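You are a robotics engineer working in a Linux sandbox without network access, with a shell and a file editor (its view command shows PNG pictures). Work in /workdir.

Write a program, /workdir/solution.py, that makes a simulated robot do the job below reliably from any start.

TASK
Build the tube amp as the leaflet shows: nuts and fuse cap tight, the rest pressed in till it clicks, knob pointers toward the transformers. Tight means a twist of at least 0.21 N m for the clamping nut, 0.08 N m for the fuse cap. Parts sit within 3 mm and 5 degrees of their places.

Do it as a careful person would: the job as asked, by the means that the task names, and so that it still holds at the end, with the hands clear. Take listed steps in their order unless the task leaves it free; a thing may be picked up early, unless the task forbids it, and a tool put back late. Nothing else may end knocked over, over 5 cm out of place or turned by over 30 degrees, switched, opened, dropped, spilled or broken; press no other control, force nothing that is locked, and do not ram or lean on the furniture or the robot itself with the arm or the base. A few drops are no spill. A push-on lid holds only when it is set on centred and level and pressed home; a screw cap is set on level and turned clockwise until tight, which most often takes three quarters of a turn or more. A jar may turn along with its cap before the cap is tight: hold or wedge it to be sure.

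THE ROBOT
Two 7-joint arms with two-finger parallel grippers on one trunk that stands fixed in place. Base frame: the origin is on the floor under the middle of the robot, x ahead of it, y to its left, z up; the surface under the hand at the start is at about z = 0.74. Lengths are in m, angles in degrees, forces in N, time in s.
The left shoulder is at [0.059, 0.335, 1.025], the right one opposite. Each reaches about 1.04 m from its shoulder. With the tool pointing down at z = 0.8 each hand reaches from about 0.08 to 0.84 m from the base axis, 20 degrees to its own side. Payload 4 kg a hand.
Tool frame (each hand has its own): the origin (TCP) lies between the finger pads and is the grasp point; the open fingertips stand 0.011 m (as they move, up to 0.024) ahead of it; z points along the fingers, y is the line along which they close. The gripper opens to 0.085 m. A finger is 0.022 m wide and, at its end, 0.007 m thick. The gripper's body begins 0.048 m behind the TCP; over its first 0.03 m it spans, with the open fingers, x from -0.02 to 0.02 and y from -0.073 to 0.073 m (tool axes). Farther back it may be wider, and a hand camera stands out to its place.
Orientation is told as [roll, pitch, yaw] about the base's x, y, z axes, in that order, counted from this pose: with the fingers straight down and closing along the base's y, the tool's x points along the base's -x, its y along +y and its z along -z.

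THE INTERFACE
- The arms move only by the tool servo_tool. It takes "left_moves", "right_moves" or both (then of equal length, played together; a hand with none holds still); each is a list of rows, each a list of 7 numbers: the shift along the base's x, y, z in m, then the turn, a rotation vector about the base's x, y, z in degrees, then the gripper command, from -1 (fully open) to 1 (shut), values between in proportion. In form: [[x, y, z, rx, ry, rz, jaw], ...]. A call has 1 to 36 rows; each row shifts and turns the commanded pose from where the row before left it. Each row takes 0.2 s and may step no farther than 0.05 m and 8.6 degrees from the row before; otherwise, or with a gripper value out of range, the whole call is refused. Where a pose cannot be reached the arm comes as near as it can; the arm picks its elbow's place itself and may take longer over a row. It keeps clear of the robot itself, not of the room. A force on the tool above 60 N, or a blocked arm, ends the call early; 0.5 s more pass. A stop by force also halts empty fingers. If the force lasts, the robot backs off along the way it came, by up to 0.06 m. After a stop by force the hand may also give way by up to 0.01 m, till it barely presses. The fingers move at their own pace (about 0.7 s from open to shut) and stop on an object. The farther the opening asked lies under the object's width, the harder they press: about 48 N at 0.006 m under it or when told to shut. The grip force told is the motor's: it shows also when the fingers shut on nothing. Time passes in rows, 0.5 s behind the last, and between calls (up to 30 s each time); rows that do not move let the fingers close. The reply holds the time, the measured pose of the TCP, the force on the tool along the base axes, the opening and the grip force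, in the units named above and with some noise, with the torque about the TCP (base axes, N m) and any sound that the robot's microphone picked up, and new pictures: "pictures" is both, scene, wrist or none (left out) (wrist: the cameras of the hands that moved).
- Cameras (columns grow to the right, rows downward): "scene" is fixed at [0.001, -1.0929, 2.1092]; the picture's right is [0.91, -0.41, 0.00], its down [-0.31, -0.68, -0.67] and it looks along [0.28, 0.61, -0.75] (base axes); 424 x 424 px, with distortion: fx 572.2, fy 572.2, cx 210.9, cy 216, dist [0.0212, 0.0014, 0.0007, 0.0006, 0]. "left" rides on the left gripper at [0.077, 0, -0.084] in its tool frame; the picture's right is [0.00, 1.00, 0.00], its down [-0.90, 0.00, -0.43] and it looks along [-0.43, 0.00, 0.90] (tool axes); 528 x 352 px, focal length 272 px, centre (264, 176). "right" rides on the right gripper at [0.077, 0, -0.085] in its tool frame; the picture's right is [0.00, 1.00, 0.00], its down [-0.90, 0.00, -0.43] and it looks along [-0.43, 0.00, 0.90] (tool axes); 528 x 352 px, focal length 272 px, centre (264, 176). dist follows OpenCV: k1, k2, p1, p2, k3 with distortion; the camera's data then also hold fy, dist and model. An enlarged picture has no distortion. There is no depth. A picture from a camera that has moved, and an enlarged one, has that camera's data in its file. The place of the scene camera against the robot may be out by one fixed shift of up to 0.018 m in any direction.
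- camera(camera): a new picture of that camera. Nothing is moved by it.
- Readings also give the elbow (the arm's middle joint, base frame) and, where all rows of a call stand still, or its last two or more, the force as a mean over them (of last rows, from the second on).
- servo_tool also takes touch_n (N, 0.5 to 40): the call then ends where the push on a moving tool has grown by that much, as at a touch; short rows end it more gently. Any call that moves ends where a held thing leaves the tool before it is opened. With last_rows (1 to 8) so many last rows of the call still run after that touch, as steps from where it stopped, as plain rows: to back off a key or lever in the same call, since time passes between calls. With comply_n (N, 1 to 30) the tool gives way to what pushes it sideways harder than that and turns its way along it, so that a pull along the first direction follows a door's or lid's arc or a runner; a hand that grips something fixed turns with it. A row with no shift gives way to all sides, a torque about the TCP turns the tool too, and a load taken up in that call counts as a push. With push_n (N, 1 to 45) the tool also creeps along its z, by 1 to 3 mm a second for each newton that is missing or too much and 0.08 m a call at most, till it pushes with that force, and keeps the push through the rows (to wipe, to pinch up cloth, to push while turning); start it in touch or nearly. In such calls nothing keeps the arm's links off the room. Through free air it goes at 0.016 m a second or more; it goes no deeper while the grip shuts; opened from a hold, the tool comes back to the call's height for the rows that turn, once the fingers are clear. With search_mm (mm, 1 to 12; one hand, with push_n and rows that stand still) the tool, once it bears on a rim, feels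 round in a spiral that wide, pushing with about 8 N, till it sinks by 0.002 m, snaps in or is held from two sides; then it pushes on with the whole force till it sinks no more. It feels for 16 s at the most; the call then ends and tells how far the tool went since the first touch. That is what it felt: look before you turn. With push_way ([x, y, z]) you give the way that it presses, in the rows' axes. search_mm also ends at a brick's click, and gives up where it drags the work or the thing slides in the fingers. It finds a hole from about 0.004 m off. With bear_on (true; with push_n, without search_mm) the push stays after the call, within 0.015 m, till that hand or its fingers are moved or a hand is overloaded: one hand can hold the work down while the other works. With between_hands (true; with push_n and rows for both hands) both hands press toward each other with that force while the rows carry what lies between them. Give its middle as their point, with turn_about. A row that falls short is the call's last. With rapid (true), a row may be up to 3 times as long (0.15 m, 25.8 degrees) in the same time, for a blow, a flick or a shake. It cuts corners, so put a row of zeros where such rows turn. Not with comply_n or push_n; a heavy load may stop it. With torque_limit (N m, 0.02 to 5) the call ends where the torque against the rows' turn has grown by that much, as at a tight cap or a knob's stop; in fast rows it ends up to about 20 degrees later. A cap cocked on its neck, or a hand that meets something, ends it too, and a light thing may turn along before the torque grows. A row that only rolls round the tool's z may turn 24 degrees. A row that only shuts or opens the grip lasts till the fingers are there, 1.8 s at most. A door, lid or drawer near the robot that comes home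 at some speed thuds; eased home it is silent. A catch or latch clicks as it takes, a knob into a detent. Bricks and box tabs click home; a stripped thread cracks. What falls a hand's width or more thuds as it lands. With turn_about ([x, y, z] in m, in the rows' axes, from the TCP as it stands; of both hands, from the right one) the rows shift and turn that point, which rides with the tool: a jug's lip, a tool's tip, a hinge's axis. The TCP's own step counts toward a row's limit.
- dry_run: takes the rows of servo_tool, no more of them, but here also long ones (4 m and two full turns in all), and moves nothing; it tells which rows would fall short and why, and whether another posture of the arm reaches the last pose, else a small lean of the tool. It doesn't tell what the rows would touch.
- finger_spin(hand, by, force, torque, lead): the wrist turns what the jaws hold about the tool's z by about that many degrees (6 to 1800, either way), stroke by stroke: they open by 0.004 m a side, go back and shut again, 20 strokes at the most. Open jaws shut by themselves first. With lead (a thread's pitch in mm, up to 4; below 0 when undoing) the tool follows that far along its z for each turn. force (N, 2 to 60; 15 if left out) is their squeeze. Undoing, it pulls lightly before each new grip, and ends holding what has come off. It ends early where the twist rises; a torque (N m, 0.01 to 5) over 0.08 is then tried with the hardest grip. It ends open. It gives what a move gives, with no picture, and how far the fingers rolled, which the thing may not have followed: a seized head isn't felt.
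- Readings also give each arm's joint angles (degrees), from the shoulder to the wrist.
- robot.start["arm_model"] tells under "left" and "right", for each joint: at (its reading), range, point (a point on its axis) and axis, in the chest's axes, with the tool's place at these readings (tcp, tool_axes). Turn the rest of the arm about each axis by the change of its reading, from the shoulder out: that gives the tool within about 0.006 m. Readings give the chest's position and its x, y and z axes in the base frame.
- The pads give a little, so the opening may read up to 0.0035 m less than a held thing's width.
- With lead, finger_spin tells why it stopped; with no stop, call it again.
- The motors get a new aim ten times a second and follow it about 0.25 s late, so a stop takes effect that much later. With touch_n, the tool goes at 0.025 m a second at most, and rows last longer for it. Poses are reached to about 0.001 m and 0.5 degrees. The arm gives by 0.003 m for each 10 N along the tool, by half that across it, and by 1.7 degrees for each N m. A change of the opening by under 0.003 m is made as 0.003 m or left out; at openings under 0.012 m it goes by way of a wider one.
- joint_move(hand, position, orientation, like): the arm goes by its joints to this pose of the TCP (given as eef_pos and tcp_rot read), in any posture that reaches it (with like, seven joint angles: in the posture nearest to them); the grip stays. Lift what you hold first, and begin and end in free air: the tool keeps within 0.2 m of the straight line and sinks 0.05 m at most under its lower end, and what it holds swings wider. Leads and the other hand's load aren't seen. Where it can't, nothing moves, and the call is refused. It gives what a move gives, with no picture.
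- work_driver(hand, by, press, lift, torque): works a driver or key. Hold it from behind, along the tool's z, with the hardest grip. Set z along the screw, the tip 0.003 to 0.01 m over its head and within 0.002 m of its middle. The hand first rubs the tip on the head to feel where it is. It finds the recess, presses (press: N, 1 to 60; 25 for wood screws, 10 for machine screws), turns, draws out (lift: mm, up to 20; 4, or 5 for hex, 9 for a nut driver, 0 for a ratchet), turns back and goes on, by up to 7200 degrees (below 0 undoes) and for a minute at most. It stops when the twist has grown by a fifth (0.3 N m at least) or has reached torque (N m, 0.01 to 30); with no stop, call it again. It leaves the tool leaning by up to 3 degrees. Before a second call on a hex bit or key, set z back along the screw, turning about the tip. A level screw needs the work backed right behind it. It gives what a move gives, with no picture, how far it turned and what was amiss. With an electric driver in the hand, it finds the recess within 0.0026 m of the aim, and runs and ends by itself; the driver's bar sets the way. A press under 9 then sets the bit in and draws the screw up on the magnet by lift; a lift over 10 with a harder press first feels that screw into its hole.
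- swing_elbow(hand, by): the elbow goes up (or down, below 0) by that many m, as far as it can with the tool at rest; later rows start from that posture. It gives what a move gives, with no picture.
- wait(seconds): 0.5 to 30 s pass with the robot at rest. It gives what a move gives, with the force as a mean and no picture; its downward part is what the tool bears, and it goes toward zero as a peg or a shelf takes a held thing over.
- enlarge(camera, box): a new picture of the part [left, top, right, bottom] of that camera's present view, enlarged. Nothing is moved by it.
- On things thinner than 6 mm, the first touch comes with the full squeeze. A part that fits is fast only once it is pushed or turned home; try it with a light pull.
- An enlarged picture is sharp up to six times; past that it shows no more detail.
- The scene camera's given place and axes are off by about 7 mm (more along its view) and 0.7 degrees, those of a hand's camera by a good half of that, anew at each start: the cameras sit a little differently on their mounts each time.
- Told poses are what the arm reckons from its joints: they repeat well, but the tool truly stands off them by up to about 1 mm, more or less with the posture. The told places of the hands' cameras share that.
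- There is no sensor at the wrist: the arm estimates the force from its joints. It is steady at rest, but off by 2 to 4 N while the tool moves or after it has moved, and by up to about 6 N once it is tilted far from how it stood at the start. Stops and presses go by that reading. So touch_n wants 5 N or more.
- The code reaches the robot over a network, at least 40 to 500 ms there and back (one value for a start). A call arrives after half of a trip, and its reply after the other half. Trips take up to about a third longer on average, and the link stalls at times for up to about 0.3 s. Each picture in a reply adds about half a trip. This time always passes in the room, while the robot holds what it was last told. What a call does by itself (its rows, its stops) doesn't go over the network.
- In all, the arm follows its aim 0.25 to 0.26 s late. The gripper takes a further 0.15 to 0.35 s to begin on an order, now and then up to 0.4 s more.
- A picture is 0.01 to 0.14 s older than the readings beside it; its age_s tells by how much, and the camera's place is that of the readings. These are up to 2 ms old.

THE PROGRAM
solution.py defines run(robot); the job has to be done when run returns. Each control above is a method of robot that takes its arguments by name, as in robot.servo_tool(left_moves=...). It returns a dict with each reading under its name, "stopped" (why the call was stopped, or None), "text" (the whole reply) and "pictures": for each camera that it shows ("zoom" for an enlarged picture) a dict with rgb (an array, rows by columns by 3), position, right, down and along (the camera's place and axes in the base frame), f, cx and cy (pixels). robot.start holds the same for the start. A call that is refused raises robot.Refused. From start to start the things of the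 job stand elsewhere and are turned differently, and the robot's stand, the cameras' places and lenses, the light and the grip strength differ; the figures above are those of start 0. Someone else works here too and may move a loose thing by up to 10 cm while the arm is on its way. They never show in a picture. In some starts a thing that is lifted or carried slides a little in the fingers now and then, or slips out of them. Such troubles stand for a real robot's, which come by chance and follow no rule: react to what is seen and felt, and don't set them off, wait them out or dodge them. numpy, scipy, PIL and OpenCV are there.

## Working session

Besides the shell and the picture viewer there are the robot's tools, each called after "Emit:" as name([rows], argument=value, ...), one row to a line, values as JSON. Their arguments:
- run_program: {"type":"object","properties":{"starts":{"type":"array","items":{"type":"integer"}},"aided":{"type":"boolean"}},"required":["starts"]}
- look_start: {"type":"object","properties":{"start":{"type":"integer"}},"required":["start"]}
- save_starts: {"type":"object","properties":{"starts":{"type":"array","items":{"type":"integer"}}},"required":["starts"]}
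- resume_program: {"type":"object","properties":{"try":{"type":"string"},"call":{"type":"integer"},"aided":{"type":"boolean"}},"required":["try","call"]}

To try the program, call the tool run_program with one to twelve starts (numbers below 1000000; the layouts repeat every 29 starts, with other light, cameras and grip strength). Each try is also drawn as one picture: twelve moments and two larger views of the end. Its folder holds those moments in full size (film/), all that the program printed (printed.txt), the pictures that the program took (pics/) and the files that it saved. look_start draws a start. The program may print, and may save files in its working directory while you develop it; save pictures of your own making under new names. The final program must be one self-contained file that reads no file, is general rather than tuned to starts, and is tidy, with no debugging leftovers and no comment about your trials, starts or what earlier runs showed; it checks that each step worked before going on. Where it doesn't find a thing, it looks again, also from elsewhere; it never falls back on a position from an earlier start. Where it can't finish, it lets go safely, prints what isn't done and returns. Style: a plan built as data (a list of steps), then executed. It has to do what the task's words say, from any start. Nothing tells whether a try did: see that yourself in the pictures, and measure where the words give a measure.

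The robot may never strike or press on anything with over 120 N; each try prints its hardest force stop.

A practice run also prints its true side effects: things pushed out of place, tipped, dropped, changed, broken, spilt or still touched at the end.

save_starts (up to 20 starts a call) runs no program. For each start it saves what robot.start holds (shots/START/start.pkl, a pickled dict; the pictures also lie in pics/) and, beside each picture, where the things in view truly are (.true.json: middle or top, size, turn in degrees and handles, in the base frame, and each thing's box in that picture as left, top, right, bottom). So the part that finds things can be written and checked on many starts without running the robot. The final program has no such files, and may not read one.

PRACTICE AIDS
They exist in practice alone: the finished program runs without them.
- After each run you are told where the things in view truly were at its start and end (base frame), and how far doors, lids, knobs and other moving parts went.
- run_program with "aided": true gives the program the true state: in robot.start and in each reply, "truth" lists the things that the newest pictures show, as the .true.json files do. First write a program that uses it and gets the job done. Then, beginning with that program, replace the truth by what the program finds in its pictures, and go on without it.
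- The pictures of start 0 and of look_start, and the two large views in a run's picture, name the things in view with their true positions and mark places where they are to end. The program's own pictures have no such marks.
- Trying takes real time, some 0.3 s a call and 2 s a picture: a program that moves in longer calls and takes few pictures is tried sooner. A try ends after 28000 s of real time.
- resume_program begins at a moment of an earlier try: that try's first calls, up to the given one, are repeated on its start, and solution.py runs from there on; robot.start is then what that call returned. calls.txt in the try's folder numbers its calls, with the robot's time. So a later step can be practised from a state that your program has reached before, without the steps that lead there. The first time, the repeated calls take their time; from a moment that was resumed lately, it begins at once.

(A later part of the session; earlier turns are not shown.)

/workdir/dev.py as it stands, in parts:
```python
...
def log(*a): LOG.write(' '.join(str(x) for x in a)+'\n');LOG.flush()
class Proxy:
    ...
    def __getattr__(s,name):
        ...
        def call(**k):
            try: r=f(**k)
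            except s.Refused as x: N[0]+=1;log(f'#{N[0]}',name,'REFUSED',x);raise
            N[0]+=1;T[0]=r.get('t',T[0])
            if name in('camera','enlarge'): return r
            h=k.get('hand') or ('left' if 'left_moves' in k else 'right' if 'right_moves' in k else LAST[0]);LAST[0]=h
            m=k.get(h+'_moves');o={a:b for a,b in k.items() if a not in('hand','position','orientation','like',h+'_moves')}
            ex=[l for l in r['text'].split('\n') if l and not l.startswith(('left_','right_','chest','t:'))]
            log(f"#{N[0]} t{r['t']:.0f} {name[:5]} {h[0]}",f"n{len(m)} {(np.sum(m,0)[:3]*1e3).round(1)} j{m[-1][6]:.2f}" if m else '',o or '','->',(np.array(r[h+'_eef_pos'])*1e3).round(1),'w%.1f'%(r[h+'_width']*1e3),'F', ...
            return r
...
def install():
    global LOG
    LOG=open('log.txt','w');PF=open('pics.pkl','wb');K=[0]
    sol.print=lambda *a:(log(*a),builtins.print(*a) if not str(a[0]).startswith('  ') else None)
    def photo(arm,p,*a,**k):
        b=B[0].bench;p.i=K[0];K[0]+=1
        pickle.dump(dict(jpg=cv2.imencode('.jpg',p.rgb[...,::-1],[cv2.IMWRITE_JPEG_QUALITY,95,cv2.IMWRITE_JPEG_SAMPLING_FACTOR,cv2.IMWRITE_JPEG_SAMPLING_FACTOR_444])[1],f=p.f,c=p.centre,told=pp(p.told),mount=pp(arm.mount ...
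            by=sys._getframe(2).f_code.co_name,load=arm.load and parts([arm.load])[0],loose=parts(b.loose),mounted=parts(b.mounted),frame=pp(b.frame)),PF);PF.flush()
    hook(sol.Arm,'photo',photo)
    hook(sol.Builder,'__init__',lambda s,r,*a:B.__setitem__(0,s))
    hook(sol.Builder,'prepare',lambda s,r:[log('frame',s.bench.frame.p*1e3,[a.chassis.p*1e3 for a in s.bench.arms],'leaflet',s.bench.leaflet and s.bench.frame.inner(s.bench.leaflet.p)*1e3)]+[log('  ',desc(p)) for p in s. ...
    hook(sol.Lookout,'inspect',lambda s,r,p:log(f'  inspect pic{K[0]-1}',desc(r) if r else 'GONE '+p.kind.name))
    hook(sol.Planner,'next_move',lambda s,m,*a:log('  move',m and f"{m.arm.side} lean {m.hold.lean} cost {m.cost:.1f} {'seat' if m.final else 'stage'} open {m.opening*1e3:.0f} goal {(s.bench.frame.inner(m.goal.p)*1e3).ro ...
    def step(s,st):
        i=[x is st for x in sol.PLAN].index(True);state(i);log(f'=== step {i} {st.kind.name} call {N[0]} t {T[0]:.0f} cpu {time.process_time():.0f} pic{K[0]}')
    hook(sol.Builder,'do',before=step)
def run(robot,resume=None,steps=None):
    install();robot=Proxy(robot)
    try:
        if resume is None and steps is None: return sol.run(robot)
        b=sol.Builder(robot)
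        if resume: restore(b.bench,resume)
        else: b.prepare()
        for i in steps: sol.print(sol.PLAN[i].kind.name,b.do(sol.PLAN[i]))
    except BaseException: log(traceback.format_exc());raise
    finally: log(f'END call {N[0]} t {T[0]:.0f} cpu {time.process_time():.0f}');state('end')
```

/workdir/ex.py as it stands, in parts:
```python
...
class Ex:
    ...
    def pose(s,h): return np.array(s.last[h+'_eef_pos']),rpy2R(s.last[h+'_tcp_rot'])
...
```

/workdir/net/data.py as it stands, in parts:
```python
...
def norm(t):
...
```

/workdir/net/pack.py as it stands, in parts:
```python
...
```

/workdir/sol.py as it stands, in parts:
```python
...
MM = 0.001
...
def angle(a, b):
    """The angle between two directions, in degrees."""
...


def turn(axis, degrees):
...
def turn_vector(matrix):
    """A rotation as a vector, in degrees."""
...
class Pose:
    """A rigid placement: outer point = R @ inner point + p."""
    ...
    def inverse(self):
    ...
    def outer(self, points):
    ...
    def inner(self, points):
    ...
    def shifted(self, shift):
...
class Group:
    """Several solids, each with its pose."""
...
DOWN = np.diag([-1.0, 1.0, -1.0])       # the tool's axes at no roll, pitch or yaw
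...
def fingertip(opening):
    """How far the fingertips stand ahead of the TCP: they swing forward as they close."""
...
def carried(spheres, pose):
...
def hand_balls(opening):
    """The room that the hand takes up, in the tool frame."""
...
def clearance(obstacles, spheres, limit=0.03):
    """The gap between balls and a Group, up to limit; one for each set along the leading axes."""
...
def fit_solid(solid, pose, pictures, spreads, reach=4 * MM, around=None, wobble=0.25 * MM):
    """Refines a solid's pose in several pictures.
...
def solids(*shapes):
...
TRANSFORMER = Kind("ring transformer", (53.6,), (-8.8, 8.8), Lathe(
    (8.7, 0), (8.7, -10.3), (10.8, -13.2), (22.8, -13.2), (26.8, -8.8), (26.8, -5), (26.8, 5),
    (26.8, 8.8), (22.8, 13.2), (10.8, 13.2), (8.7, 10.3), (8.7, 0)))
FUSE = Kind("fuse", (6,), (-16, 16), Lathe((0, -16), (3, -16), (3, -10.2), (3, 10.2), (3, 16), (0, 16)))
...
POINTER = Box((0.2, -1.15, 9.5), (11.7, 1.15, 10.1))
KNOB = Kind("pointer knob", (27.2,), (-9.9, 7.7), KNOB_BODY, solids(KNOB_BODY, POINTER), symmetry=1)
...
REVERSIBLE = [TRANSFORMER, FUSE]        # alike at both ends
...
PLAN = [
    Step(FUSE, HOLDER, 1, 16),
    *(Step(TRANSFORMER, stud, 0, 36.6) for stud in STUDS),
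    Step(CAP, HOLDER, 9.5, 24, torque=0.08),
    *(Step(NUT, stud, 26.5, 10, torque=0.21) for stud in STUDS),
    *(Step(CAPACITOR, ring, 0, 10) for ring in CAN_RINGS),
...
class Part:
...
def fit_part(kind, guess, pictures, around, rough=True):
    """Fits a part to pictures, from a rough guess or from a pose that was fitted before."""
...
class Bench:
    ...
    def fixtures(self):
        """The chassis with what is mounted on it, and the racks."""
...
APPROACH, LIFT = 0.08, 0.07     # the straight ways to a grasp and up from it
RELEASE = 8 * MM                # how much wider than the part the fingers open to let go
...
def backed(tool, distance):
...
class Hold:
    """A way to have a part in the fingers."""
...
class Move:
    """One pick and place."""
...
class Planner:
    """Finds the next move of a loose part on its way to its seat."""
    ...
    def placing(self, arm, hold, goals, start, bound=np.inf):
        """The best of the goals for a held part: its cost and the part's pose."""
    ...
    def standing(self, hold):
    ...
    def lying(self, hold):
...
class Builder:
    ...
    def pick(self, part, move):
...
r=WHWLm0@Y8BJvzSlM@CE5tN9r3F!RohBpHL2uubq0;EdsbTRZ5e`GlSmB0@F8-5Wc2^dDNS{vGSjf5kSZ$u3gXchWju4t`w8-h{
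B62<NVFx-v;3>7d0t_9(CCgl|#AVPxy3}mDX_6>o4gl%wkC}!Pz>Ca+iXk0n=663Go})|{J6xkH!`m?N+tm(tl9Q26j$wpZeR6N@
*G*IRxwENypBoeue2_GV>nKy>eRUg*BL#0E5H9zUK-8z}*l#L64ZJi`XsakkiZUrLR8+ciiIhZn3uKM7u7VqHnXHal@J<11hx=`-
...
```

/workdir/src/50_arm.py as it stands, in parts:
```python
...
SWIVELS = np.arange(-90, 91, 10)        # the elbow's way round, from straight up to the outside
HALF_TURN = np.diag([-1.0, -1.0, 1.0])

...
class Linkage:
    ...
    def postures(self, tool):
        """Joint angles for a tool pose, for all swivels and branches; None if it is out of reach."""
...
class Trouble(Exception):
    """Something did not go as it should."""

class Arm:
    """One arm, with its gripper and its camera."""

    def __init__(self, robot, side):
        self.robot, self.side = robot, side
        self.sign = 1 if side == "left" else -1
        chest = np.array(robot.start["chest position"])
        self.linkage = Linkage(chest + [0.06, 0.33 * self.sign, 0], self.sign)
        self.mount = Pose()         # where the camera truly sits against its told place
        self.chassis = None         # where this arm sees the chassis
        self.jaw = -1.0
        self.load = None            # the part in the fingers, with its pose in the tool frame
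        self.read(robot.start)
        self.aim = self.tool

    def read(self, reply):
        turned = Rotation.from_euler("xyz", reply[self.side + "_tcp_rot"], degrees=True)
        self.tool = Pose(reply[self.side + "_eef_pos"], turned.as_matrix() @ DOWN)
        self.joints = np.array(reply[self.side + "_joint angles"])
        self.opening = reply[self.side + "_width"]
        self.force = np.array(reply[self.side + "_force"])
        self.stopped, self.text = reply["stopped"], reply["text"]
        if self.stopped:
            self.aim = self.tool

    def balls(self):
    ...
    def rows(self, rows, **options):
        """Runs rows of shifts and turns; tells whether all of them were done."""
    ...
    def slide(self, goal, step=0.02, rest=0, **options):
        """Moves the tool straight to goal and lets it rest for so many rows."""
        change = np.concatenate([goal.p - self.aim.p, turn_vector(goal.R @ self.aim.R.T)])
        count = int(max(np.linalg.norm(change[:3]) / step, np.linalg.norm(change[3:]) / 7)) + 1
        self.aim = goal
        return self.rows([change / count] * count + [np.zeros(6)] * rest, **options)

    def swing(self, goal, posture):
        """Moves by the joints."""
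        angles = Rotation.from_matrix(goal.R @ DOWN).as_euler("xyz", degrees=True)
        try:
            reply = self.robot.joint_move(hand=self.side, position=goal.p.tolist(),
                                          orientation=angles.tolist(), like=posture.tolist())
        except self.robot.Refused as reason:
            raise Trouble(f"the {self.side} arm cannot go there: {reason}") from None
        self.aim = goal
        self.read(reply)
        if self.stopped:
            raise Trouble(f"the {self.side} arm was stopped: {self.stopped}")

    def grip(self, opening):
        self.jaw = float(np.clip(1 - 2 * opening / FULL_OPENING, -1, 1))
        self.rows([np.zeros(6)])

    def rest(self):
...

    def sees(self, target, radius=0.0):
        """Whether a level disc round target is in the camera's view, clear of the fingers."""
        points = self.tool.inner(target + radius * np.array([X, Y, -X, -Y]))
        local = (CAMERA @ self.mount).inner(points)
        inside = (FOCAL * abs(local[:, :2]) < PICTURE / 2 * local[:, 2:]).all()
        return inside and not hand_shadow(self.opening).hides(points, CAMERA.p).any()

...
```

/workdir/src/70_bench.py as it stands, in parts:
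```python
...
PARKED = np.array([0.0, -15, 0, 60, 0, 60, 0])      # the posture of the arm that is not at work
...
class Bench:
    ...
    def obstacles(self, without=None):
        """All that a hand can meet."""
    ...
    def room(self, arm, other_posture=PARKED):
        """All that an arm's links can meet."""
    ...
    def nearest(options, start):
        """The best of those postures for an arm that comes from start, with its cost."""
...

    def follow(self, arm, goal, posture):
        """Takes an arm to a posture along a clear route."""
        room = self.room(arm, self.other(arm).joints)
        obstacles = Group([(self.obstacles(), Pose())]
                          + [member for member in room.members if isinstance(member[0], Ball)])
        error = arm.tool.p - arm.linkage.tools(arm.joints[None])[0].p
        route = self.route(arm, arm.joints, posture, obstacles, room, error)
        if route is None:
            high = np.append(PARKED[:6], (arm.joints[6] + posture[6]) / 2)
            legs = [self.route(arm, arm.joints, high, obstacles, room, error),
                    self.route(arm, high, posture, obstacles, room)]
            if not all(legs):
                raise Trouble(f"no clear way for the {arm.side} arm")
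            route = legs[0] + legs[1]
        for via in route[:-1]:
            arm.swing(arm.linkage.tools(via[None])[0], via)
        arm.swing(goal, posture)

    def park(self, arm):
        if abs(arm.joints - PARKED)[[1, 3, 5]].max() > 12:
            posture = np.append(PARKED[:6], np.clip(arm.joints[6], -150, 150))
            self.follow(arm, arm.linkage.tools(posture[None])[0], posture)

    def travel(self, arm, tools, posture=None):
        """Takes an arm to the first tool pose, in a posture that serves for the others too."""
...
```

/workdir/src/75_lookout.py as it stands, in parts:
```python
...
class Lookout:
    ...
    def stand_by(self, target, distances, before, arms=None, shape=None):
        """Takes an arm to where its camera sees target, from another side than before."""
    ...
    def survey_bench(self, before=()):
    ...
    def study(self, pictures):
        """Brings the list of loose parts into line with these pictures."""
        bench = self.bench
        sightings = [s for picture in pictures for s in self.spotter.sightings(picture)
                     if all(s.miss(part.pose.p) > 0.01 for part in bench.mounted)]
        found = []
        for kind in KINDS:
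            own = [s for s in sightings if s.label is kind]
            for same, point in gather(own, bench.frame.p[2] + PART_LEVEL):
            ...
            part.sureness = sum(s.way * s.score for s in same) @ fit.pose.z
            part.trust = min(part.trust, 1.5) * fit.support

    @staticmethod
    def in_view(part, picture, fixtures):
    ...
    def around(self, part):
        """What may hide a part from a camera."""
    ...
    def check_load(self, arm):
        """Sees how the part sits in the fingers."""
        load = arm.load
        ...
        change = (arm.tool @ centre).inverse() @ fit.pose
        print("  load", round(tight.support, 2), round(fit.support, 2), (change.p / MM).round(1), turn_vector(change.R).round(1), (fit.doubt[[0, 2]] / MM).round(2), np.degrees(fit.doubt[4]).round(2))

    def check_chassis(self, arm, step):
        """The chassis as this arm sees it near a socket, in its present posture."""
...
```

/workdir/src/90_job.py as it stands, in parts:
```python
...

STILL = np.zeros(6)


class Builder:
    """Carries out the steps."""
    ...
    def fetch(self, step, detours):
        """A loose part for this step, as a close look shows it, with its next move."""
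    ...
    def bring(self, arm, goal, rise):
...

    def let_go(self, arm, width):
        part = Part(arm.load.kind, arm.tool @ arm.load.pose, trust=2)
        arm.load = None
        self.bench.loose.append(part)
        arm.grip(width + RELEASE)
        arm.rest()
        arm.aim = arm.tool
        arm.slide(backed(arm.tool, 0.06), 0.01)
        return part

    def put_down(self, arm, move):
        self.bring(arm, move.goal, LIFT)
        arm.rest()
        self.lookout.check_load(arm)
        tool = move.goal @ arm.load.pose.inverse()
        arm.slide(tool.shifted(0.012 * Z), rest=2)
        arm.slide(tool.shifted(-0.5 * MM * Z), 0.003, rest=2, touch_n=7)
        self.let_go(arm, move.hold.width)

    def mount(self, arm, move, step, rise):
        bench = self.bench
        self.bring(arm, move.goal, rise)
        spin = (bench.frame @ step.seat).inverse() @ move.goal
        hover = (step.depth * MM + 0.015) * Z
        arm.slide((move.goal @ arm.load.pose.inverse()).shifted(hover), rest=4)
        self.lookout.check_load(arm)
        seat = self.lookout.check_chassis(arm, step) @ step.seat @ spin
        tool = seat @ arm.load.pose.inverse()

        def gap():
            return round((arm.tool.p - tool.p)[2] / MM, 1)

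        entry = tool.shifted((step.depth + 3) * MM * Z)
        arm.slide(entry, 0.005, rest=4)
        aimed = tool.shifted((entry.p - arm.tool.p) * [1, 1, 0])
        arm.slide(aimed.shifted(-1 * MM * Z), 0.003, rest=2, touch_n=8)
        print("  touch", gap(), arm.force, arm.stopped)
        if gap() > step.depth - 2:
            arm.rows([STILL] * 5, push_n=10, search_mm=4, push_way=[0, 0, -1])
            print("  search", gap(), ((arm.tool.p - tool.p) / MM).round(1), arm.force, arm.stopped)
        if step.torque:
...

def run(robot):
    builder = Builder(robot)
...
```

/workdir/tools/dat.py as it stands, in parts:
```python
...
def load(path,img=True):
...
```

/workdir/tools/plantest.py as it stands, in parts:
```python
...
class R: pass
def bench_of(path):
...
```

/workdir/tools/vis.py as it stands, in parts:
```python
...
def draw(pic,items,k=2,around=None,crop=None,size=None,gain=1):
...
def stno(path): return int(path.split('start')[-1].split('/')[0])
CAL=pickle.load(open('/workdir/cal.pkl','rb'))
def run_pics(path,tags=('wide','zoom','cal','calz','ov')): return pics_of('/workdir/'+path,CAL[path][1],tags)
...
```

```bash
cd /workdir/tools; export OMP_NUM_THREADS=1 OPENBLAS_NUM_THREADS=1; cat > /tmp/d.py <<'E'
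import sys;sys.path.insert(0,'/workdir/tools')
from plantest import *
ims=[]
for st,kind,sel in [(3,POWER_TUBE,lambda q:q[0]),(10,POWER_TUBE,lambda q:q[0]),(16,POWER_TUBE,lambda q:q[0]),(6,SHIELD,lambda q:q[0]),(6,LINK,lambda q:0),(6,JEWEL,lambda q:0),(22,JEWEL,lambda q:0),(20,SMALL_TUBE,lambda q:q[0]),(20,SMALL_TUBE,lambda q:-q[0]),(28,FUSE,lambda q:0),(6,FUSE,lambda q:0),(11,CAPACITOR,lambda q:abs(q[0]))]:
    path=[p for p in CAL if stno(p)==st][0];b=bench_of(path)
    part=max([p for p in b.loose if p.kind is kind],key=lambda p:sel(b.frame.inner(p.pose.p)))
    q=b.frame.inverse()@part.pose;sk=carried(kind.skin,part.pose)
    lf=Group([(LEAFLET_STAND,b.leaflet@Pose(R=LEAFLET_LEAN))])
    print(st,kind.name,(q.p*1e3).round(),q.z.round(2),'leaf gap',(clearance(lf,sk,.1)*1e3).round(1),'leaf',(b.frame.inner(b.leaflet.p)*1e3).round(),'frame',(b.frame.p*1e3).round(),round(np.degrees(np.arctan2(b.frame.R[1,0],b.frame.R[0,0]))),
      [(o.kind.name,round(clearance(Group([(o.kind.body,o.pose)]),sk)*1e3)) for o in b.loose if o is not part and clearance(Group([(o.kind.body,o.pose)]),sk)<.015],'fix',round(clearance(b.fixtures(),sk)*1e3))
    P=pick(run_pics(path),part.pose.p,Group([(CHASSIS,b.frame)]),1)
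    ims.append(draw(P[0],[],crop=(part.pose.p,.085),size=300))
cv2.imwrite('/tmp/a.png',np.vstack([np.hstack(ims[k:k+4]) for k in (0,4,8)]))
E
python3 /tmp/d.py
```

```text
3 power tube [175.  30. -46.] [ 0.03  1.   -0.03] leaf gap -0.3 leaf [180. -36. -59.] frame [546.   4. 800.] 5 [] fix 30
10 power tube [248. 279. -46.] [ 0.    1.   -0.03] leaf gap 70.8 leaf [177. -51. -59.] frame [524. -37. 800.] 5 [] fix 30
16 power tube [174.  24. -45.] [ 0.04  1.   -0.03] leaf gap 2.1 leaf [187. -70. -59.] frame [533. -39. 801.] -3 [] fix 30
6 tube shield [ 144. -132.  -46.] [0. 1. 0.] leaf gap 2.9 leaf [156.  -1. -58.] frame [637. -28. 801.] 2 [] fix 30
6 bridging link [   7. -174.  -42.] [ 0.99 -0.16 -0.  ] leaf gap 100.0 leaf [156.  -1. -58.] frame [637. -28. 801.] 2 [] fix 1
6 lamp jewel [-231. -128.  -53.] [ 1.    0.03 -0.02] leaf gap 100.0 leaf [156.  -1. -58.] frame [637. -28. 801.] 2 [] fix 30
22 lamp jewel [ 170. -261.  -52.] [ 0.02  0.01 -1.  ] leaf gap 56.0 leaf [199.   3. -59.] frame [490. -52. 800.] -6 [] fix 30
20 small tube [ 42. 330. -38.] [-0.01  1.   -0.03] leaf gap 100.0 leaf [187. -40. -59.] frame [455.   0. 800.] -4 [] fix 1
20 small tube [-48. 371. -52.] [-1.   -0.02  0.03] leaf gap 100.0 leaf [187. -40. -59.] frame [455.   0. 800.] -4 [] fix 27
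28 fuse [ 15. 200. -33.] [ 0.01 -0.01  1.  ] leaf gap 100.0 leaf [161. -43. -59.] frame [511.  88. 801.] 4 [('power tube', 0)] fix -5
6 fuse [ 15. 200. -33.] [0. 0. 1.] leaf gap 100.0 leaf [156.  -1. -58.] frame [637. -28. 801.] 2 [] fix -5
11 can capacitor [ -86. -247.  -35.] [-0.92  0.4  -0.  ] leaf gap 100.0 leaf [ 171. -135.  -59.] frame [538. -78. 801.] -6 [('bridging link', 10)] fix 30
```

View /tmp/a.png

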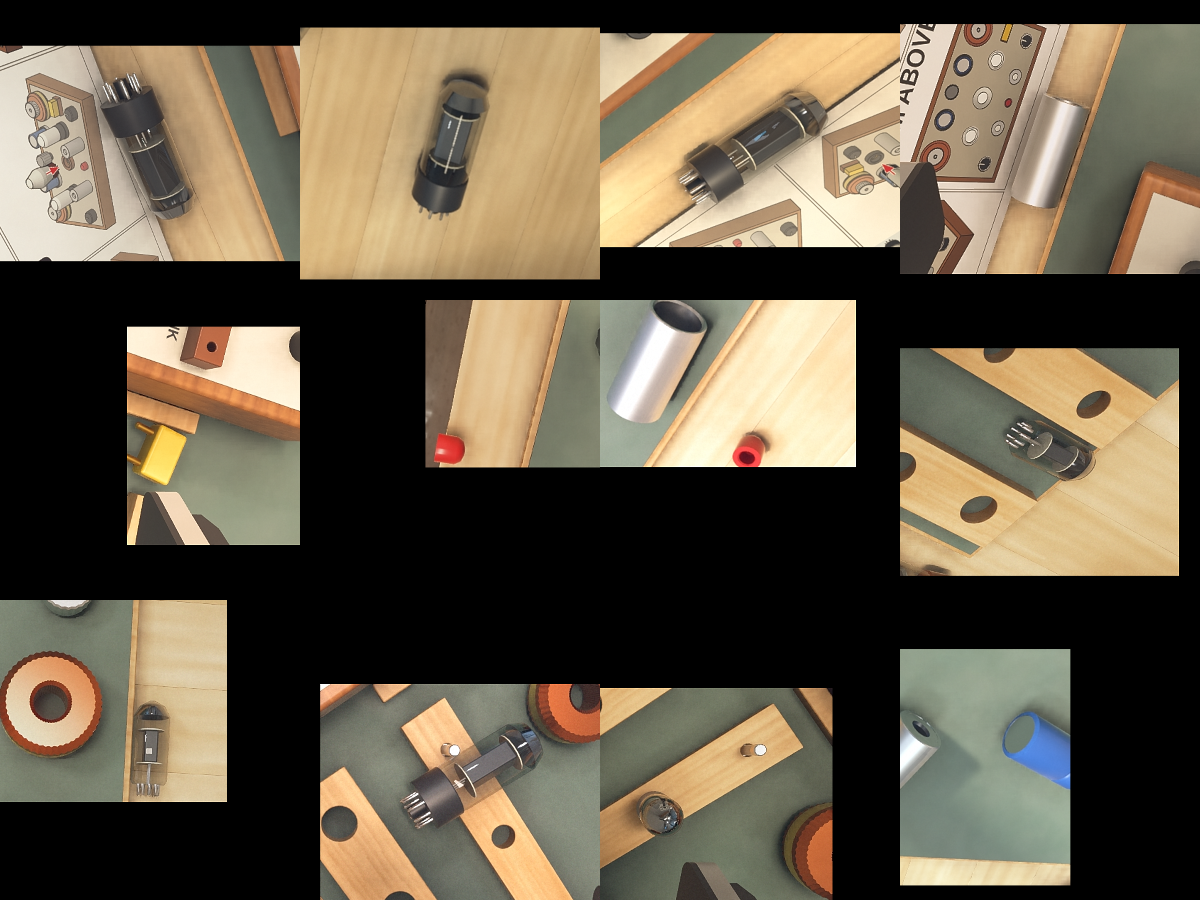

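```bash
cd /workdir
python3 - <<'E'
def sub(f,a,b,cnt=1):
    s=open(f).read(); assert a in s,(f,a); open(f,'w').write(s.replace(a,b,cnt))
sub('src/50_arm.py','''        if self.stopped:
            self.aim = self.tool
''','''        self.clicked = self.clicked or "click" in self.text
        if self.stopped:
            self.aim = self.tool
''')
sub('src/50_arm.py','''        self.read(robot.start)
''','''        self.clicked = False
        self.read(robot.start)
''')
sub('src/50_arm.py','''    def sees(self''','''    def press(self, force, floor):
        """Bears straight down, harder and harder, till a click, that force or the height floor."""
        free, attitude = self.force, self.aim.R
        for _ in range(14):
            felt = self.force - free
            print("  press", felt.round(1), round((self.tool.p[2] - floor) / MM, 1), ((self.aim.p - self.tool.p) / MM).round(1), turn_vector(self.tool.R @ attitude.T).round(1), self.clicked)
            if self.clicked or felt[2] > force - 1.5 or self.tool.p[2] < floor:
                break
            shift = np.clip([felt[0] / 5, felt[1] / 5, (felt[2] - force - 1) / 1.8], -6, 2) * MM
            if not self.slide(self.aim.shifted(shift), 0.003, rest=3):
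                break
        self.slide(Pose(self.tool.p, attitude), 0.005, rest=2)

    def relax(self, free):
        """Takes off the push that is left after a search; free is the force without it."""
        for _ in range(6):
            felt = self.force - free
            if np.linalg.norm(felt) < 3.5:
                break
            self.rows([np.append(felt / [4, 4, 1.8], [0, 0, 0]) * MM / 3] * 3 + [STILL] * 2)
        self.aim = Pose(self.tool.p, self.aim.R)

    def sees(self''')
sub('src/50_arm.py','''HALF_TURN =''','''STILL = np.zeros(6)
HALF_TURN =''')
sub('src/50_arm.py','[np.zeros(6)] * rest','[STILL] * rest')
sub('src/50_arm.py','self.rows([np.zeros(6)])','self.rows([STILL])')
sub('src/50_arm.py','''            raise Trouble(f"the {self.side} arm cannot go there: {reason}") from None''','''            raise Refusal(f"the {self.side} arm cannot go there: {reason}") from None''')
sub('src/50_arm.py','''class Arm:''','''class Refusal(Trouble):
    """The robot would not make a move."""


class Arm:''')
# routes: try again after a refusal
s=open('src/70_bench.py').read()
i=s.index('        route = self.route(arm, arm.joints, posture, obstacles, room, error)'); j=s.index('    def park(self')
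s=s[:i]+'''        route = None if roundabout else self.route(arm, arm.joints, posture, obstacles, room, error)
        if route is None:
            high = np.append(PARKED[:6], (arm.joints[6] + posture[6]) / 2)
            legs = [self.route(arm, arm.joints, high, obstacles, room, error),
                    self.route(arm, high, posture, obstacles, room)]
            if not all(legs):
                raise Trouble(f"no clear way for the {arm.side} arm")
            route, roundabout = legs[0] + legs[1], True
        try:
            for via in route[:-1]:
                arm.swing(arm.linkage.tools(via[None])[0], via)
            arm.swing(goal, posture)
        except Refusal:
            if roundabout:
                raise
            self.follow(arm, goal, posture, roundabout=True)

'''+s[j:]
s=s.replace('def follow(self, arm, goal, posture):','def follow(self, arm, goal, posture, roundabout=False):')
open('src/70_bench.py','w').write(s)
sub('src/75_lookout.py','''            part.trust = min(part.trust, 1.5) * fit.support
''','''            part.trust = min(part.trust, 1.5) * fit.support
        bench.loose = [part for part in bench.loose if part.support > 0.25]
''')
sub('src/75_lookout.py','''        print("  load",''','''        if fit.support > max(0.3, tight.support + 0.08):
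            load.pose = centre @ change @ centre.inverse() @ load.pose
        if load.kind is KNOB:
            spun = fit_solid(solids(POINTER), arm.tool @ load.pose, [picture], [.3, .3, .3, .1, .1, 4], 1.5 * MM)
            print("  spin", round(spun.support, 2), turn_vector((arm.tool @ load.pose).R.T @ spun.pose.R).round(1))
        print("  load",''')
s=open('src/90_job.py').read()
s=s.replace('STILL = np.zeros(6)\n\n\n','')
i=s.index('    def let_go(self'); j=s.index('def run(robot)')
s=s[:i]+'''    def let_go(self, arm, width):
        part = Part(arm.load.kind, arm.tool @ arm.load.pose, trust=2, support=0.5)
        arm.load = None
        self.bench.loose.append(part)
        arm.grip(width + RELEASE)
        arm.rest()
        arm.slide(backed(arm.aim, 0.06), 0.01)
        return part

    def put_down(self, arm, move):
        self.bring(arm, move.goal, LIFT)
        arm.rest()
        self.lookout.check_load(arm)
        tool = move.goal @ arm.load.pose.inverse()
        arm.slide(tool.shifted(0.012 * Z), rest=2)
        arm.slide(tool.shifted(-1 * MM * Z), 0.003, rest=2, touch_n=7)
        self.let_go(arm, move.hold.width)

    def insert(self, arm, move, step, rise):
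        """Lowers the held part into its socket; gives the seat as this arm sees it."""
        self.bring(arm, move.goal, rise)
        spin = (self.bench.frame @ step.seat).inverse() @ move.goal
        hover = (step.depth * MM + 0.015) * Z
        arm.slide((move.goal @ arm.load.pose.inverse()).shifted(hover), rest=4)
        self.lookout.check_load(arm)
        seat = self.lookout.check_chassis(arm, step) @ step.seat @ spin
        tool = seat @ arm.load.pose.inverse()
        entry = tool.shifted((step.depth + 3) * MM * Z)
        arm.slide(entry, 0.005, rest=4)
        free, arm.clicked = arm.force, False
        aimed = tool.shifted((entry.p - arm.tool.p) * [1, 1, 0])
        arm.slide(aimed.shifted(-3 * MM * Z), 0.003, rest=3, touch_n=8)
        print("  touch", ((arm.tool.p - tool.p) / MM).round(1), (arm.force - free).round(1), arm.clicked)
        if not step.torque and (arm.tool.p - tool.p)[2] > max(step.depth - 20, 0.7 * step.depth) * MM:
            arm.rows([STILL] * 5, push_n=10, search_mm=4, push_way=[0, 0, -1])
            print("  search", ((arm.tool.p - tool.p) / MM).round(1), arm.force - free, arm.clicked)
            arm.relax(free)
        arm.slide(Pose(arm.tool.p, tool.R), rest=2)
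        return seat

    def screw(self, arm, step, seat):
        tool = seat @ arm.load.pose.inverse()
        for _ in range(3):
            arm.read(arm.robot.finger_spin(hand=arm.side, by=1440, force=25, torque=step.torque * 1.4, lead=1))
            print("  screw", ((arm.tool.p - tool.p) / MM).round(1), arm.stopped)
            if arm.stopped:
                break
        arm.aim = arm.tool

    def press_home(self, part, arm):
        """Presses on a part's top with the closed fingertips."""
        bench = self.bench
        top = part.pose.outer(part.kind.top * Z)
        width = 0.028 if part.kind is TRANSFORMER else 0
        options = []
        for yaw in range(0, 360, 30):
            tool = Pose(top + Z * fingertip(width), turn(Z, yaw) @ DOWN)
            tools = [tool.shifted(0.04 * Z), tool]
            posture, cost = bench.nearest(bench.postures(arm, tools, bench.room(arm)), arm.joints)
            if clearance(bench.obstacles(without=part), carried(hand_balls(width), tool)) > 3 * MM:
                options.append((cost, yaw, tools, posture))
        _, _, tools, posture = min(options)
        arm.grip(width)
        bench.travel(arm, tools, posture)
        arm.slide(tools[1].shifted(0.015 * Z), rest=3)
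        arm.slide(tools[1].shifted((tools[1].p - arm.tool.p) * [1, 1, 0] - 3 * MM * Z), 0.003, rest=2, touch_n=7)
        print("  top", ((arm.tool.p - tools[1].p) / MM).round(1), arm.force.round(1))
        arm.slide(Pose(arm.tool.p, tools[1].R), rest=2)
        arm.press(47, tools[1].p[2] - 4 * MM)
        arm.slide(tools[0])

    def mount(self, arm, move, step, rise):
        bench = self.bench
        seat = self.insert(arm, move, step, rise)
        if step.torque:
            self.screw(arm, step, seat)
        elif step.kind is not FUSE:
            arm.press(24, (seat @ arm.load.pose.inverse()).p[2] - 4 * MM)
        part = self.let_go(arm, move.hold.width)
        part.pose = seat
        if not (step.torque or step.kind in REVERSIBLE or arm.clicked):
            self.press_home(part, arm)
        bench.loose.remove(part)
        pictures = []
        for _ in range(2):
            pictures.append(self.lookout.stand_by(seat.p + 0.01 * Z, [0.23, 0.29], pictures, [arm]).photo(seat.p, 0.14))
        fit = fit_part(part.kind, seat, pictures, self.lookout.around(part))
        print("  seen", (seat.inner(fit.pose.p) / MM).round(1), round(angle(fit.pose.z, Z), 1), turn_vector(seat.R.T @ fit.pose.R)[2].round(1), round(fit.support, 2), arm.clicked)
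        bench.mounted.append(part)

    def recover(self):
        for arm in self.bench.arms:
            if arm.load:
                width = arm.opening
                arm.slide(arm.tool.shifted(0.05 * Z))
                planner = Planner(self.bench, arm.load, PLAN[0])
                hold = Hold(arm.load.pose.inverse(), width, 0, 0)
                planner.part = Part(arm.load.kind, arm.tool @ arm.load.pose)
                _, goal = planner.placing(arm, hold, planner.standing(hold) + planner.lying(hold), arm.joints)
                self.put_down(arm, Move(arm, hold, 0, None, goal, 0))

    def do(self, step):
        for detours in range(4):
            try:
                part, move = self.fetch(step, detours)
                rise = Planner(self.bench, part, step).rise(move.goal)
                self.pick(part, move)
                if move.final:
                    self.mount(move.arm, move, step, rise)
                    return True
                self.put_down(move.arm, move)
            except Trouble as trouble:
                print(f"{step.kind.name}: {trouble}")
                self.recover()
                if "no part" in str(trouble):
                    if detours:
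                        return False
                    self.lookout.survey_bench()
        return False


'''+s[j:]
open('src/90_job.py','w').write(s)
sub('dev.py',"log(f'#{N[0]}',name,'REFUSED',x)","log(f'#{N[0]}',name,'REFUSED',x,{a:np.round(b,3) if not isinstance(b,str) else b for a,b in k.items()})")
sub('dev.py',"('left_','right_','chest','t:')","('left','right','chest','t:')")
sub('dev.py',"r['stopped'] or '',ex or '')","(r['stopped'] or '')[:0],[e.replace('; the commanded pose now lies on the row\\'s line, as far along as the tool got','') for e in ex] or '')")
sub('dev.py',"        for i in steps: sol.print(sol.PLAN[i].kind.name,b.do(sol.PLAN[i]))","""        for i in steps:
            try: ok=b.do(sol.PLAN[i])
            except Exception:
                log(traceback.format_exc());ok=False
                for a in b.bench.arms:
                    if a.load: a.load=None;a.grip(a.opening+.01)
            if not ok: sol.print('FAILED',i,sol.PLAN[i].kind.name)""")
sub('dev.py',"builtins.print(*a) if not str(a[0]).startswith('  ') else None","builtins.print(*a) if str(a[0]).startswith('FAILED') else None")
E
cat > solution.py <<'E'
import sys;sys.path.insert(0,"/workdir")
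import dev
def run(robot): dev.run(robot,steps=range(0,19))
E
tail -16 net/t1.log; cd net; python3 pack.py t1.pkl; cd ..; python3 build.py; python3 -c "import sol"
```

```text
13000 4282s h 0.204 fp 0.058 off 1.229 ang 8.704 sg 0.025 | val h 0.164 fp 0.037 off 1.008 ang 7.663 sg 0.029
14000 4608s h 0.177 fp 0.049 off 1.166 ang 8.061 sg 0.021 | val h 0.126 fp 0.027 off 0.994 ang 6.961 sg 0.029
15000 4934s h 0.163 fp 0.045 off 1.127 ang 7.449 sg 0.019 | val h 0.122 fp 0.029 off 0.954 ang 6.659 sg 0.023
  0: n 34 p 0.83 p<.25 0.00 cls 1.00 wrong sign 0.588 ang 6.1 off 0.8
  1: n 25 p 0.88 p<.25 0.00 cls 1.00 wrong sign 0.000 ang 4.7 off 0.7
  2: n 71 p 0.88 p<.25 0.00 cls 1.00 wrong sign 0.028 ang 5.7 off 0.8
  3: n 47 p 0.89 p<.25 0.00 cls 1.00 wrong sign 0.000 ang 3.9 off 0.5
  4: n 49 p 0.85 p<.25 0.00 cls 1.00 wrong sign 0.061 ang 5.1 off 0.9
  5: n 47 p 0.86 p<.25 0.00 cls 1.00 wrong sign 0.000 ang 6.2 off 0.7
  6: n 48 p 0.89 p<.25 0.00 cls 1.00 wrong sign 0.000 ang 7.5 off 0.9
  7: n 60 p 0.88 p<.25 0.00 cls 1.00 wrong sign 0.000 ang 5.6 off 0.6
  8: n 63 p 0.82 p<.25 0.02 cls 0.98 wrong sign 0.032 ang 6.2 off 0.7
  9: n 75 p 0.82 p<.25 0.00 cls 1.00 wrong sign 0.093 ang 5.1 off 1.1
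  10: n 61 p 0.85 p<.25 0.00 cls 1.00 wrong sign 0.000 ang 6.0 off 1.0
  11: n 55 p 0.86 p<.25 0.00 cls 1.00 wrong sign 0.000 ang 5.0 off 0.9
  12: n 19 p 0.88 p<.25 0.00 cls 1.00 wrong sign 0.000 ang 7.3 off 0.6
90000
```

```bash
cd /workdir/tools; export OMP_NUM_THREADS=1 OPENBLAS_NUM_THREADS=1; cat > /tmp/d.py <<'E'
import sys;sys.path.insert(0,'/workdir/tools')
from plantest import *
B=[bench_of([p for p in CAL if stno(p)==st][0]) for st in (1,30)]
print([b.frame.p.round(3) for b in B])
for k in KINDS: print(k.name,[sorted([[*(b.frame.inner(p.pose.p)*1e3).round().astype(int).tolist(),round(angle(p.pose.z,Z))] for p in b.loose if p.kind is k]) for b in B])
E
python3 /tmp/d.py
```

```text
[array([0.546, 0.133, 0.8  ]), array([0.546, 0.133, 0.8  ])]
ring transformer [[[-147, 0, -35, 0], [-65, 312, -35, 0]], [[-147, 0, -35, 0], [-65, 311, -35, 0]]]
fuse [[[15, 200, -33, 1]], [[15, 200, -32, 3]]]
clamping nut [[[-211, 79, -46, 91], [-164, 338, -40, 0]], [[-211, 78, -45, 90], [-164, 337, -40, 1]]]
fuse cap [[[-138, -100, -35, 0]], [[-138, -100, -35, 0]]]
can capacitor [[[-188, -262, -35, 89], [-13, -272, -35, 90]], [[-188, -262, -35, 90], [-13, -271, -35, 90]]]
lamp jewel [[[88, -315, -40, 2]], [[88, -314, -40, 1]]]
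bridging link [[[-47, -354, -41, 89]], [[-47, -354, -42, 82]]]
pointer knob [[[-211, -205, -46, 90], [54, -251, -38, 0]], [[-211, -205, -48, 90], [54, -250, -38, 0]]]
small tube [[[-99, 387, -50, 91], [-11, 395, -50, 91]], [[-100, 387, -50, 90], [-11, 394, -50, 90]]]
tube shield [[[109, -223, -35, 89], [117, -111, -35, 90]], [[109, -222, -35, 89], [117, -111, -34, 90]]]
power tube [[[90, 324, -5, 0], [184, 188, -46, 91]], [[90, 324, -4, 0], [184, 188, -44, 91]]]
rectifier tube [[[160, 280, -43, 87]], [[160, 279, -42, 87]]]
```

Emit:
run_program(starts=[4,5,8,25])

```text
start 4: the program ran to its end; ended at 2282 s after 1125 calls; force stops 1, the hardest at 60 N; side effects: none; picture: runs/015_start4/film.png
truly, at the start (base frame, m): ring transformer middle [0.374, 0.397, 0.765], turned 84.0 degrees; ring transformer middle [0.259, 0.244, 0.762], turned 89.0 degrees; cartridge fuse middle [0.475, 0.253, 0.768], turned -93.0 degrees; clamping nut middle [0.297, 0.368, 0.76], turned -14.0 degrees; can capacitor middle [0.286, -0.106, 0.766], turned -86.0 degrees; power tube middle [0.556, 0.373, 0.795], turned -93.0 degrees; small tube middle [0.387, 0.332, 0.762], turned 20.0 degrees; tube shield middle [0.43, -0.152, 0.766], turned -5.0 degrees; pointer knob middle [0.575, -0.277, 0.756], turned -56.0 degrees; clamping nut middle [0.265, 0.078, 0.76], turned 172.0 degrees; can capacitor middle [0.302, -0.063, 0.766], turned -111.0 degrees; power tube middle [0.55, 0.249, 0.795], turned -93.0 degrees; small tube middle [0.629, 0.389, 0.75], turned 8.0 degrees; tube shield middle [0.293, -0.165, 0.766], turned -118.0 degrees; pointer knob middle [0.5, -0.132, 0.762], turned -22.0 degrees; rectifier tube middle [0.515, 0.308, 0.77], turned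 36.0 degrees
truly, at the end (base frame, m): ring transformer middle [0.496, -0.053, 0.813], turned -43.0 degrees; ring transformer middle [0.507, 0.156, 0.813], turned 12.0 degrees; cartridge fuse middle [0.512, 0.051, 0.816], turned -130.0 degrees; clamping nut middle [0.496, -0.053, 0.834], turned -51.0 degrees; can capacitor middle [0.51, 0.096, 0.824], turned 173.0 degrees; power tube middle [0.444, -0.011, 0.843], turned -173.0 degrees; small tube middle [0.393, 0.01, 0.828], turned 49.0 degrees; tube shield middle [0.393, 0.01, 0.83], turned -4.0 degrees; pointer knob middle [0.392, -0.055, 0.812], turned -93.0 degrees; clamping nut middle [0.507, 0.157, 0.834], turned -153.0 degrees; can capacitor middle [0.505, 0.007, 0.824], turned 126.0 degrees; power tube middle [0.451, 0.121, 0.843], turned -94.0 degrees; small tube middle [0.398, 0.104, 0.828], turned -46.0 degrees; tube shield middle [0.398, 0.104, 0.83], turned -138.0 degrees; pointer knob middle [0.403, 0.169, 0.812], turned -91.0 degrees; rectifier tube middle [0.45, 0.054, 0.849], turned 80.0 degrees

start 5: the program ran to its end; ended at 2546 s after 1177 calls; force stops 0; side effects: none; picture: runs/015_start5/film.png
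truly, at the start (base frame, m): ring transformer middle [0.496, 0.335, 0.765], turned -95.0 degrees; ring transformer middle [0.397, 0.142, 0.765], turned -91.0 degrees; cartridge fuse middle [0.566, 0.216, 0.768], turned -95.0 degrees; clamping nut middle [0.39, 0.334, 0.76], turned -174.0 degrees; can capacitor middle [0.636, -0.257, 0.766], turned -60.0 degrees; power tube middle [0.612, 0.33, 0.767], turned -4.0 degrees; small tube middle [0.45, 0.441, 0.75], turned -92.0 degrees; tube shield middle [0.424, -0.397, 0.754], turned 100.0 degrees; pointer knob middle [0.49, -0.151, 0.762], turned 177.0 degrees; clamping nut middle [0.366, 0.049, 0.76], turned -170.0 degrees; can capacitor middle [0.463, -0.201, 0.766], turned 80.0 degrees; power tube middle [0.49, 0.244, 0.767], turned 23.0 degrees; small tube middle [0.653, 0.482, 0.75], turned -90.0 degrees; tube shield middle [0.398, -0.078, 0.766], turned -128.0 degrees; pointer knob middle [0.385, -0.278, 0.762], turned -15.0 degrees; rectifier tube middle [0.718, 0.272, 0.757], turned -4.0 degrees
truly, at the end (base frame, m): ring transformer middle [0.504, 0.331, 0.765], turned -92.0 degrees; ring transformer middle [0.577, -0.091, 0.813], turned -158.0 degrees; cartridge fuse middle [0.596, 0.014, 0.816], turned -133.0 degrees; clamping nut middle [0.594, 0.119, 0.834], turned 131.0 degrees; can capacitor middle [0.588, -0.031, 0.824], turned 178.0 degrees; power tube middle [0.537, 0.085, 0.843], turned 85.0 degrees; small tube middle [0.476, -0.023, 0.828], turned -33.0 degrees; tube shield middle [0.484, 0.07, 0.83], turned 159.0 degrees; pointer knob middle [0.491, 0.135, 0.812], turned -94.0 degrees; clamping nut middle [0.576, -0.09, 0.834], turned -124.0 degrees; can capacitor middle [0.595, 0.059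, 0.824], turned -100.0 degrees; power tube middle [0.526, -0.047, 0.843], turned 99.0 degrees; small tube middle [0.484, 0.07, 0.828], turned -39.0 degrees; tube shield middle [0.476, -0.023, 0.83], turned -110.0 degrees; pointer knob middle [0.472, -0.088, 0.812], turned -95.0 degrees; rectifier tube middle [0.534, 0.019, 0.849], turned 3.0 degrees

start 8: the program ran to its end; ended at 2337 s after 1233 calls; force stops 0; side effects: none; picture: runs/015_start8/film.png
truly, at the start (base frame, m): ring transformer middle [0.353, 0.398, 0.761], turned -142.0 degrees; ring transformer middle [0.427, 0.25, 0.765], turned 134.0 degrees; cartridge fuse middle [0.49, 0.232, 0.768], turned -86.0 degrees; clamping nut middle [0.282, 0.389, 0.754], turned 163.0 degrees; can capacitor middle [0.362, -0.027, 0.766], turned 168.0 degrees; power tube middle [0.494, 0.453, 0.755], turned -89.0 degrees; small tube middle [0.417, 0.319, 0.762], turned 121.0 degrees; tube shield middle [0.521, -0.307, 0.766], turned -89.0 degrees; pointer knob middle [0.418, -0.354, 0.754], turned -144.0 degrees; clamping nut middle [0.336, 0.165, 0.76], turned 24.0 degrees; can capacitor middle [0.376, -0.315, 0.766], turned 12.0 degrees; power tube middle [0.342, 0.061, 0.767], turned -104.0 degrees; small tube middle [0.646, 0.28, 0.75], turned 158.0 degrees; tube shield middle [0.327, -0.105, 0.766], turned 18.0 degrees; pointer knob middle [0.605, -0.185, 0.762], turned 88.0 degrees; rectifier tube middle [0.56, 0.3, 0.802], turned -86.0 degrees
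truly, at the end (base frame, m): ring transformer middle [0.533, 0.14, 0.813], turned 113.0 degrees; ring transformer middle [0.547, -0.07, 0.813], turned 112.0 degrees; cartridge fuse middle [0.55, 0.036, 0.816], turned -130.0 degrees; clamping nut middle [0.532, 0.14, 0.834], turned -117.0 degrees; can capacitor middle [0.549, -0.01, 0.824], turned 80.0 degrees; power tube middle [0.49, -0.034, 0.843], turned -142.0 degrees; small tube middle [0.437, -0.019, 0.828], turned 13.0 degrees; tube shield middle [0.437, -0.019, 0.83], turned -1.0 degrees; pointer knob middle [0.444, -0.084, 0.812], turned -86.0 degrees; clamping nut middle [0.547, -0.069, 0.834], turned -55.0 degrees; can capacitor middle [0.542, 0.081, 0.824], turned -97.0 degrees; power tube middle [0.481, 0.097, 0.843], turned 60.0 degrees; small tube middle [0.431, 0.075, 0.828], turned -164.0 degrees; tube shield middle [0.431, 0.075, 0.83], turned -97.0 degrees; pointer knob middle [0.428, 0.14, 0.812], turned -88.0 degrees; rectifier tube middle [0.488, 0.032, 0.849], turned -101.0 degrees

start 25: the program ran to its end; ended at 2155 s after 1080 calls; force stops 0; side effects: none; picture: runs/015_start25/film.png
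truly, at the start (base frame, m): ring transformer middle [0.37, 0.424, 0.761], turned 125.0 degrees; ring transformer middle [0.44, 0.282, 0.765], turned 8.0 degrees; cartridge fuse middle [0.498, 0.245, 0.768], turned -92.0 degrees; clamping nut middle [0.298, 0.332, 0.76], turned -105.0 degrees; can capacitor middle [0.53, -0.255, 0.766], turned -16.0 degrees; power tube middle [0.512, 0.442, 0.755], turned 81.0 degrees; small tube middle [0.38, 0.309, 0.762], turned -172.0 degrees; tube shield middle [0.38, -0.146, 0.766], turned 27.0 degrees; pointer knob middle [0.352, 0.031, 0.762], turned -82.0 degrees; clamping nut middle [0.342, 0.207, 0.76], turned -4.0 degrees; can capacitor middle [0.577, -0.283, 0.766], turned -81.0 degrees; power tube middle [0.329, 0.156, 0.767], turned -148.0 degrees; small tube middle [0.593, 0.438, 0.75], turned -123.0 degrees; tube shield middle [0.6, -0.01, 0.766], turned -3.0 degrees; pointer knob middle [0.328, -0.269, 0.762], turned -87.0 degrees; rectifier tube middle [0.575, 0.304, 0.802], turned -92.0 degrees
truly, at the end (base frame, m): ring transformer middle [0.53, 0.149, 0.813], turned 36.0 degrees; ring transformer middle [0.522, -0.06, 0.813], turned -1.0 degrees; cartridge fuse middle [0.536, 0.044, 0.816], turned -137.0 degrees; clamping nut middle [0.522, -0.061, 0.834], turned 162.0 degrees; can capacitor middle [0.534, 0.089, 0.824], turned -36.0 degrees; power tube middle [0.469, -0.019, 0.843], turned -43.0 degrees; small tube middle [0.422, 0.096, 0.828], turned 35.0 degrees; tube shield middle [0.418, 0.002, 0.83], turned 26.0 degrees; pointer knob middle [0.427, 0.16, 0.812], turned -92.0 degrees; clamping nut middle [0.53, 0.149, 0.834], turned 23.0 degrees; can capacitor middle [0.53, -0.001, 0.824],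 turned 47.0 degrees; power tube middle [0.475, 0.112, 0.843], turned -92.0 degrees; small tube middle [0.418, 0.002, 0.828], turned 21.0 degrees; tube shield middle [0.422, 0.096, 0.83], turned -78.0 degrees; pointer knob middle [0.418, -0.063, 0.812], turned -93.0 degrees; rectifier tube middle [0.474, 0.046, 0.849], turned -151.0 degrees
```

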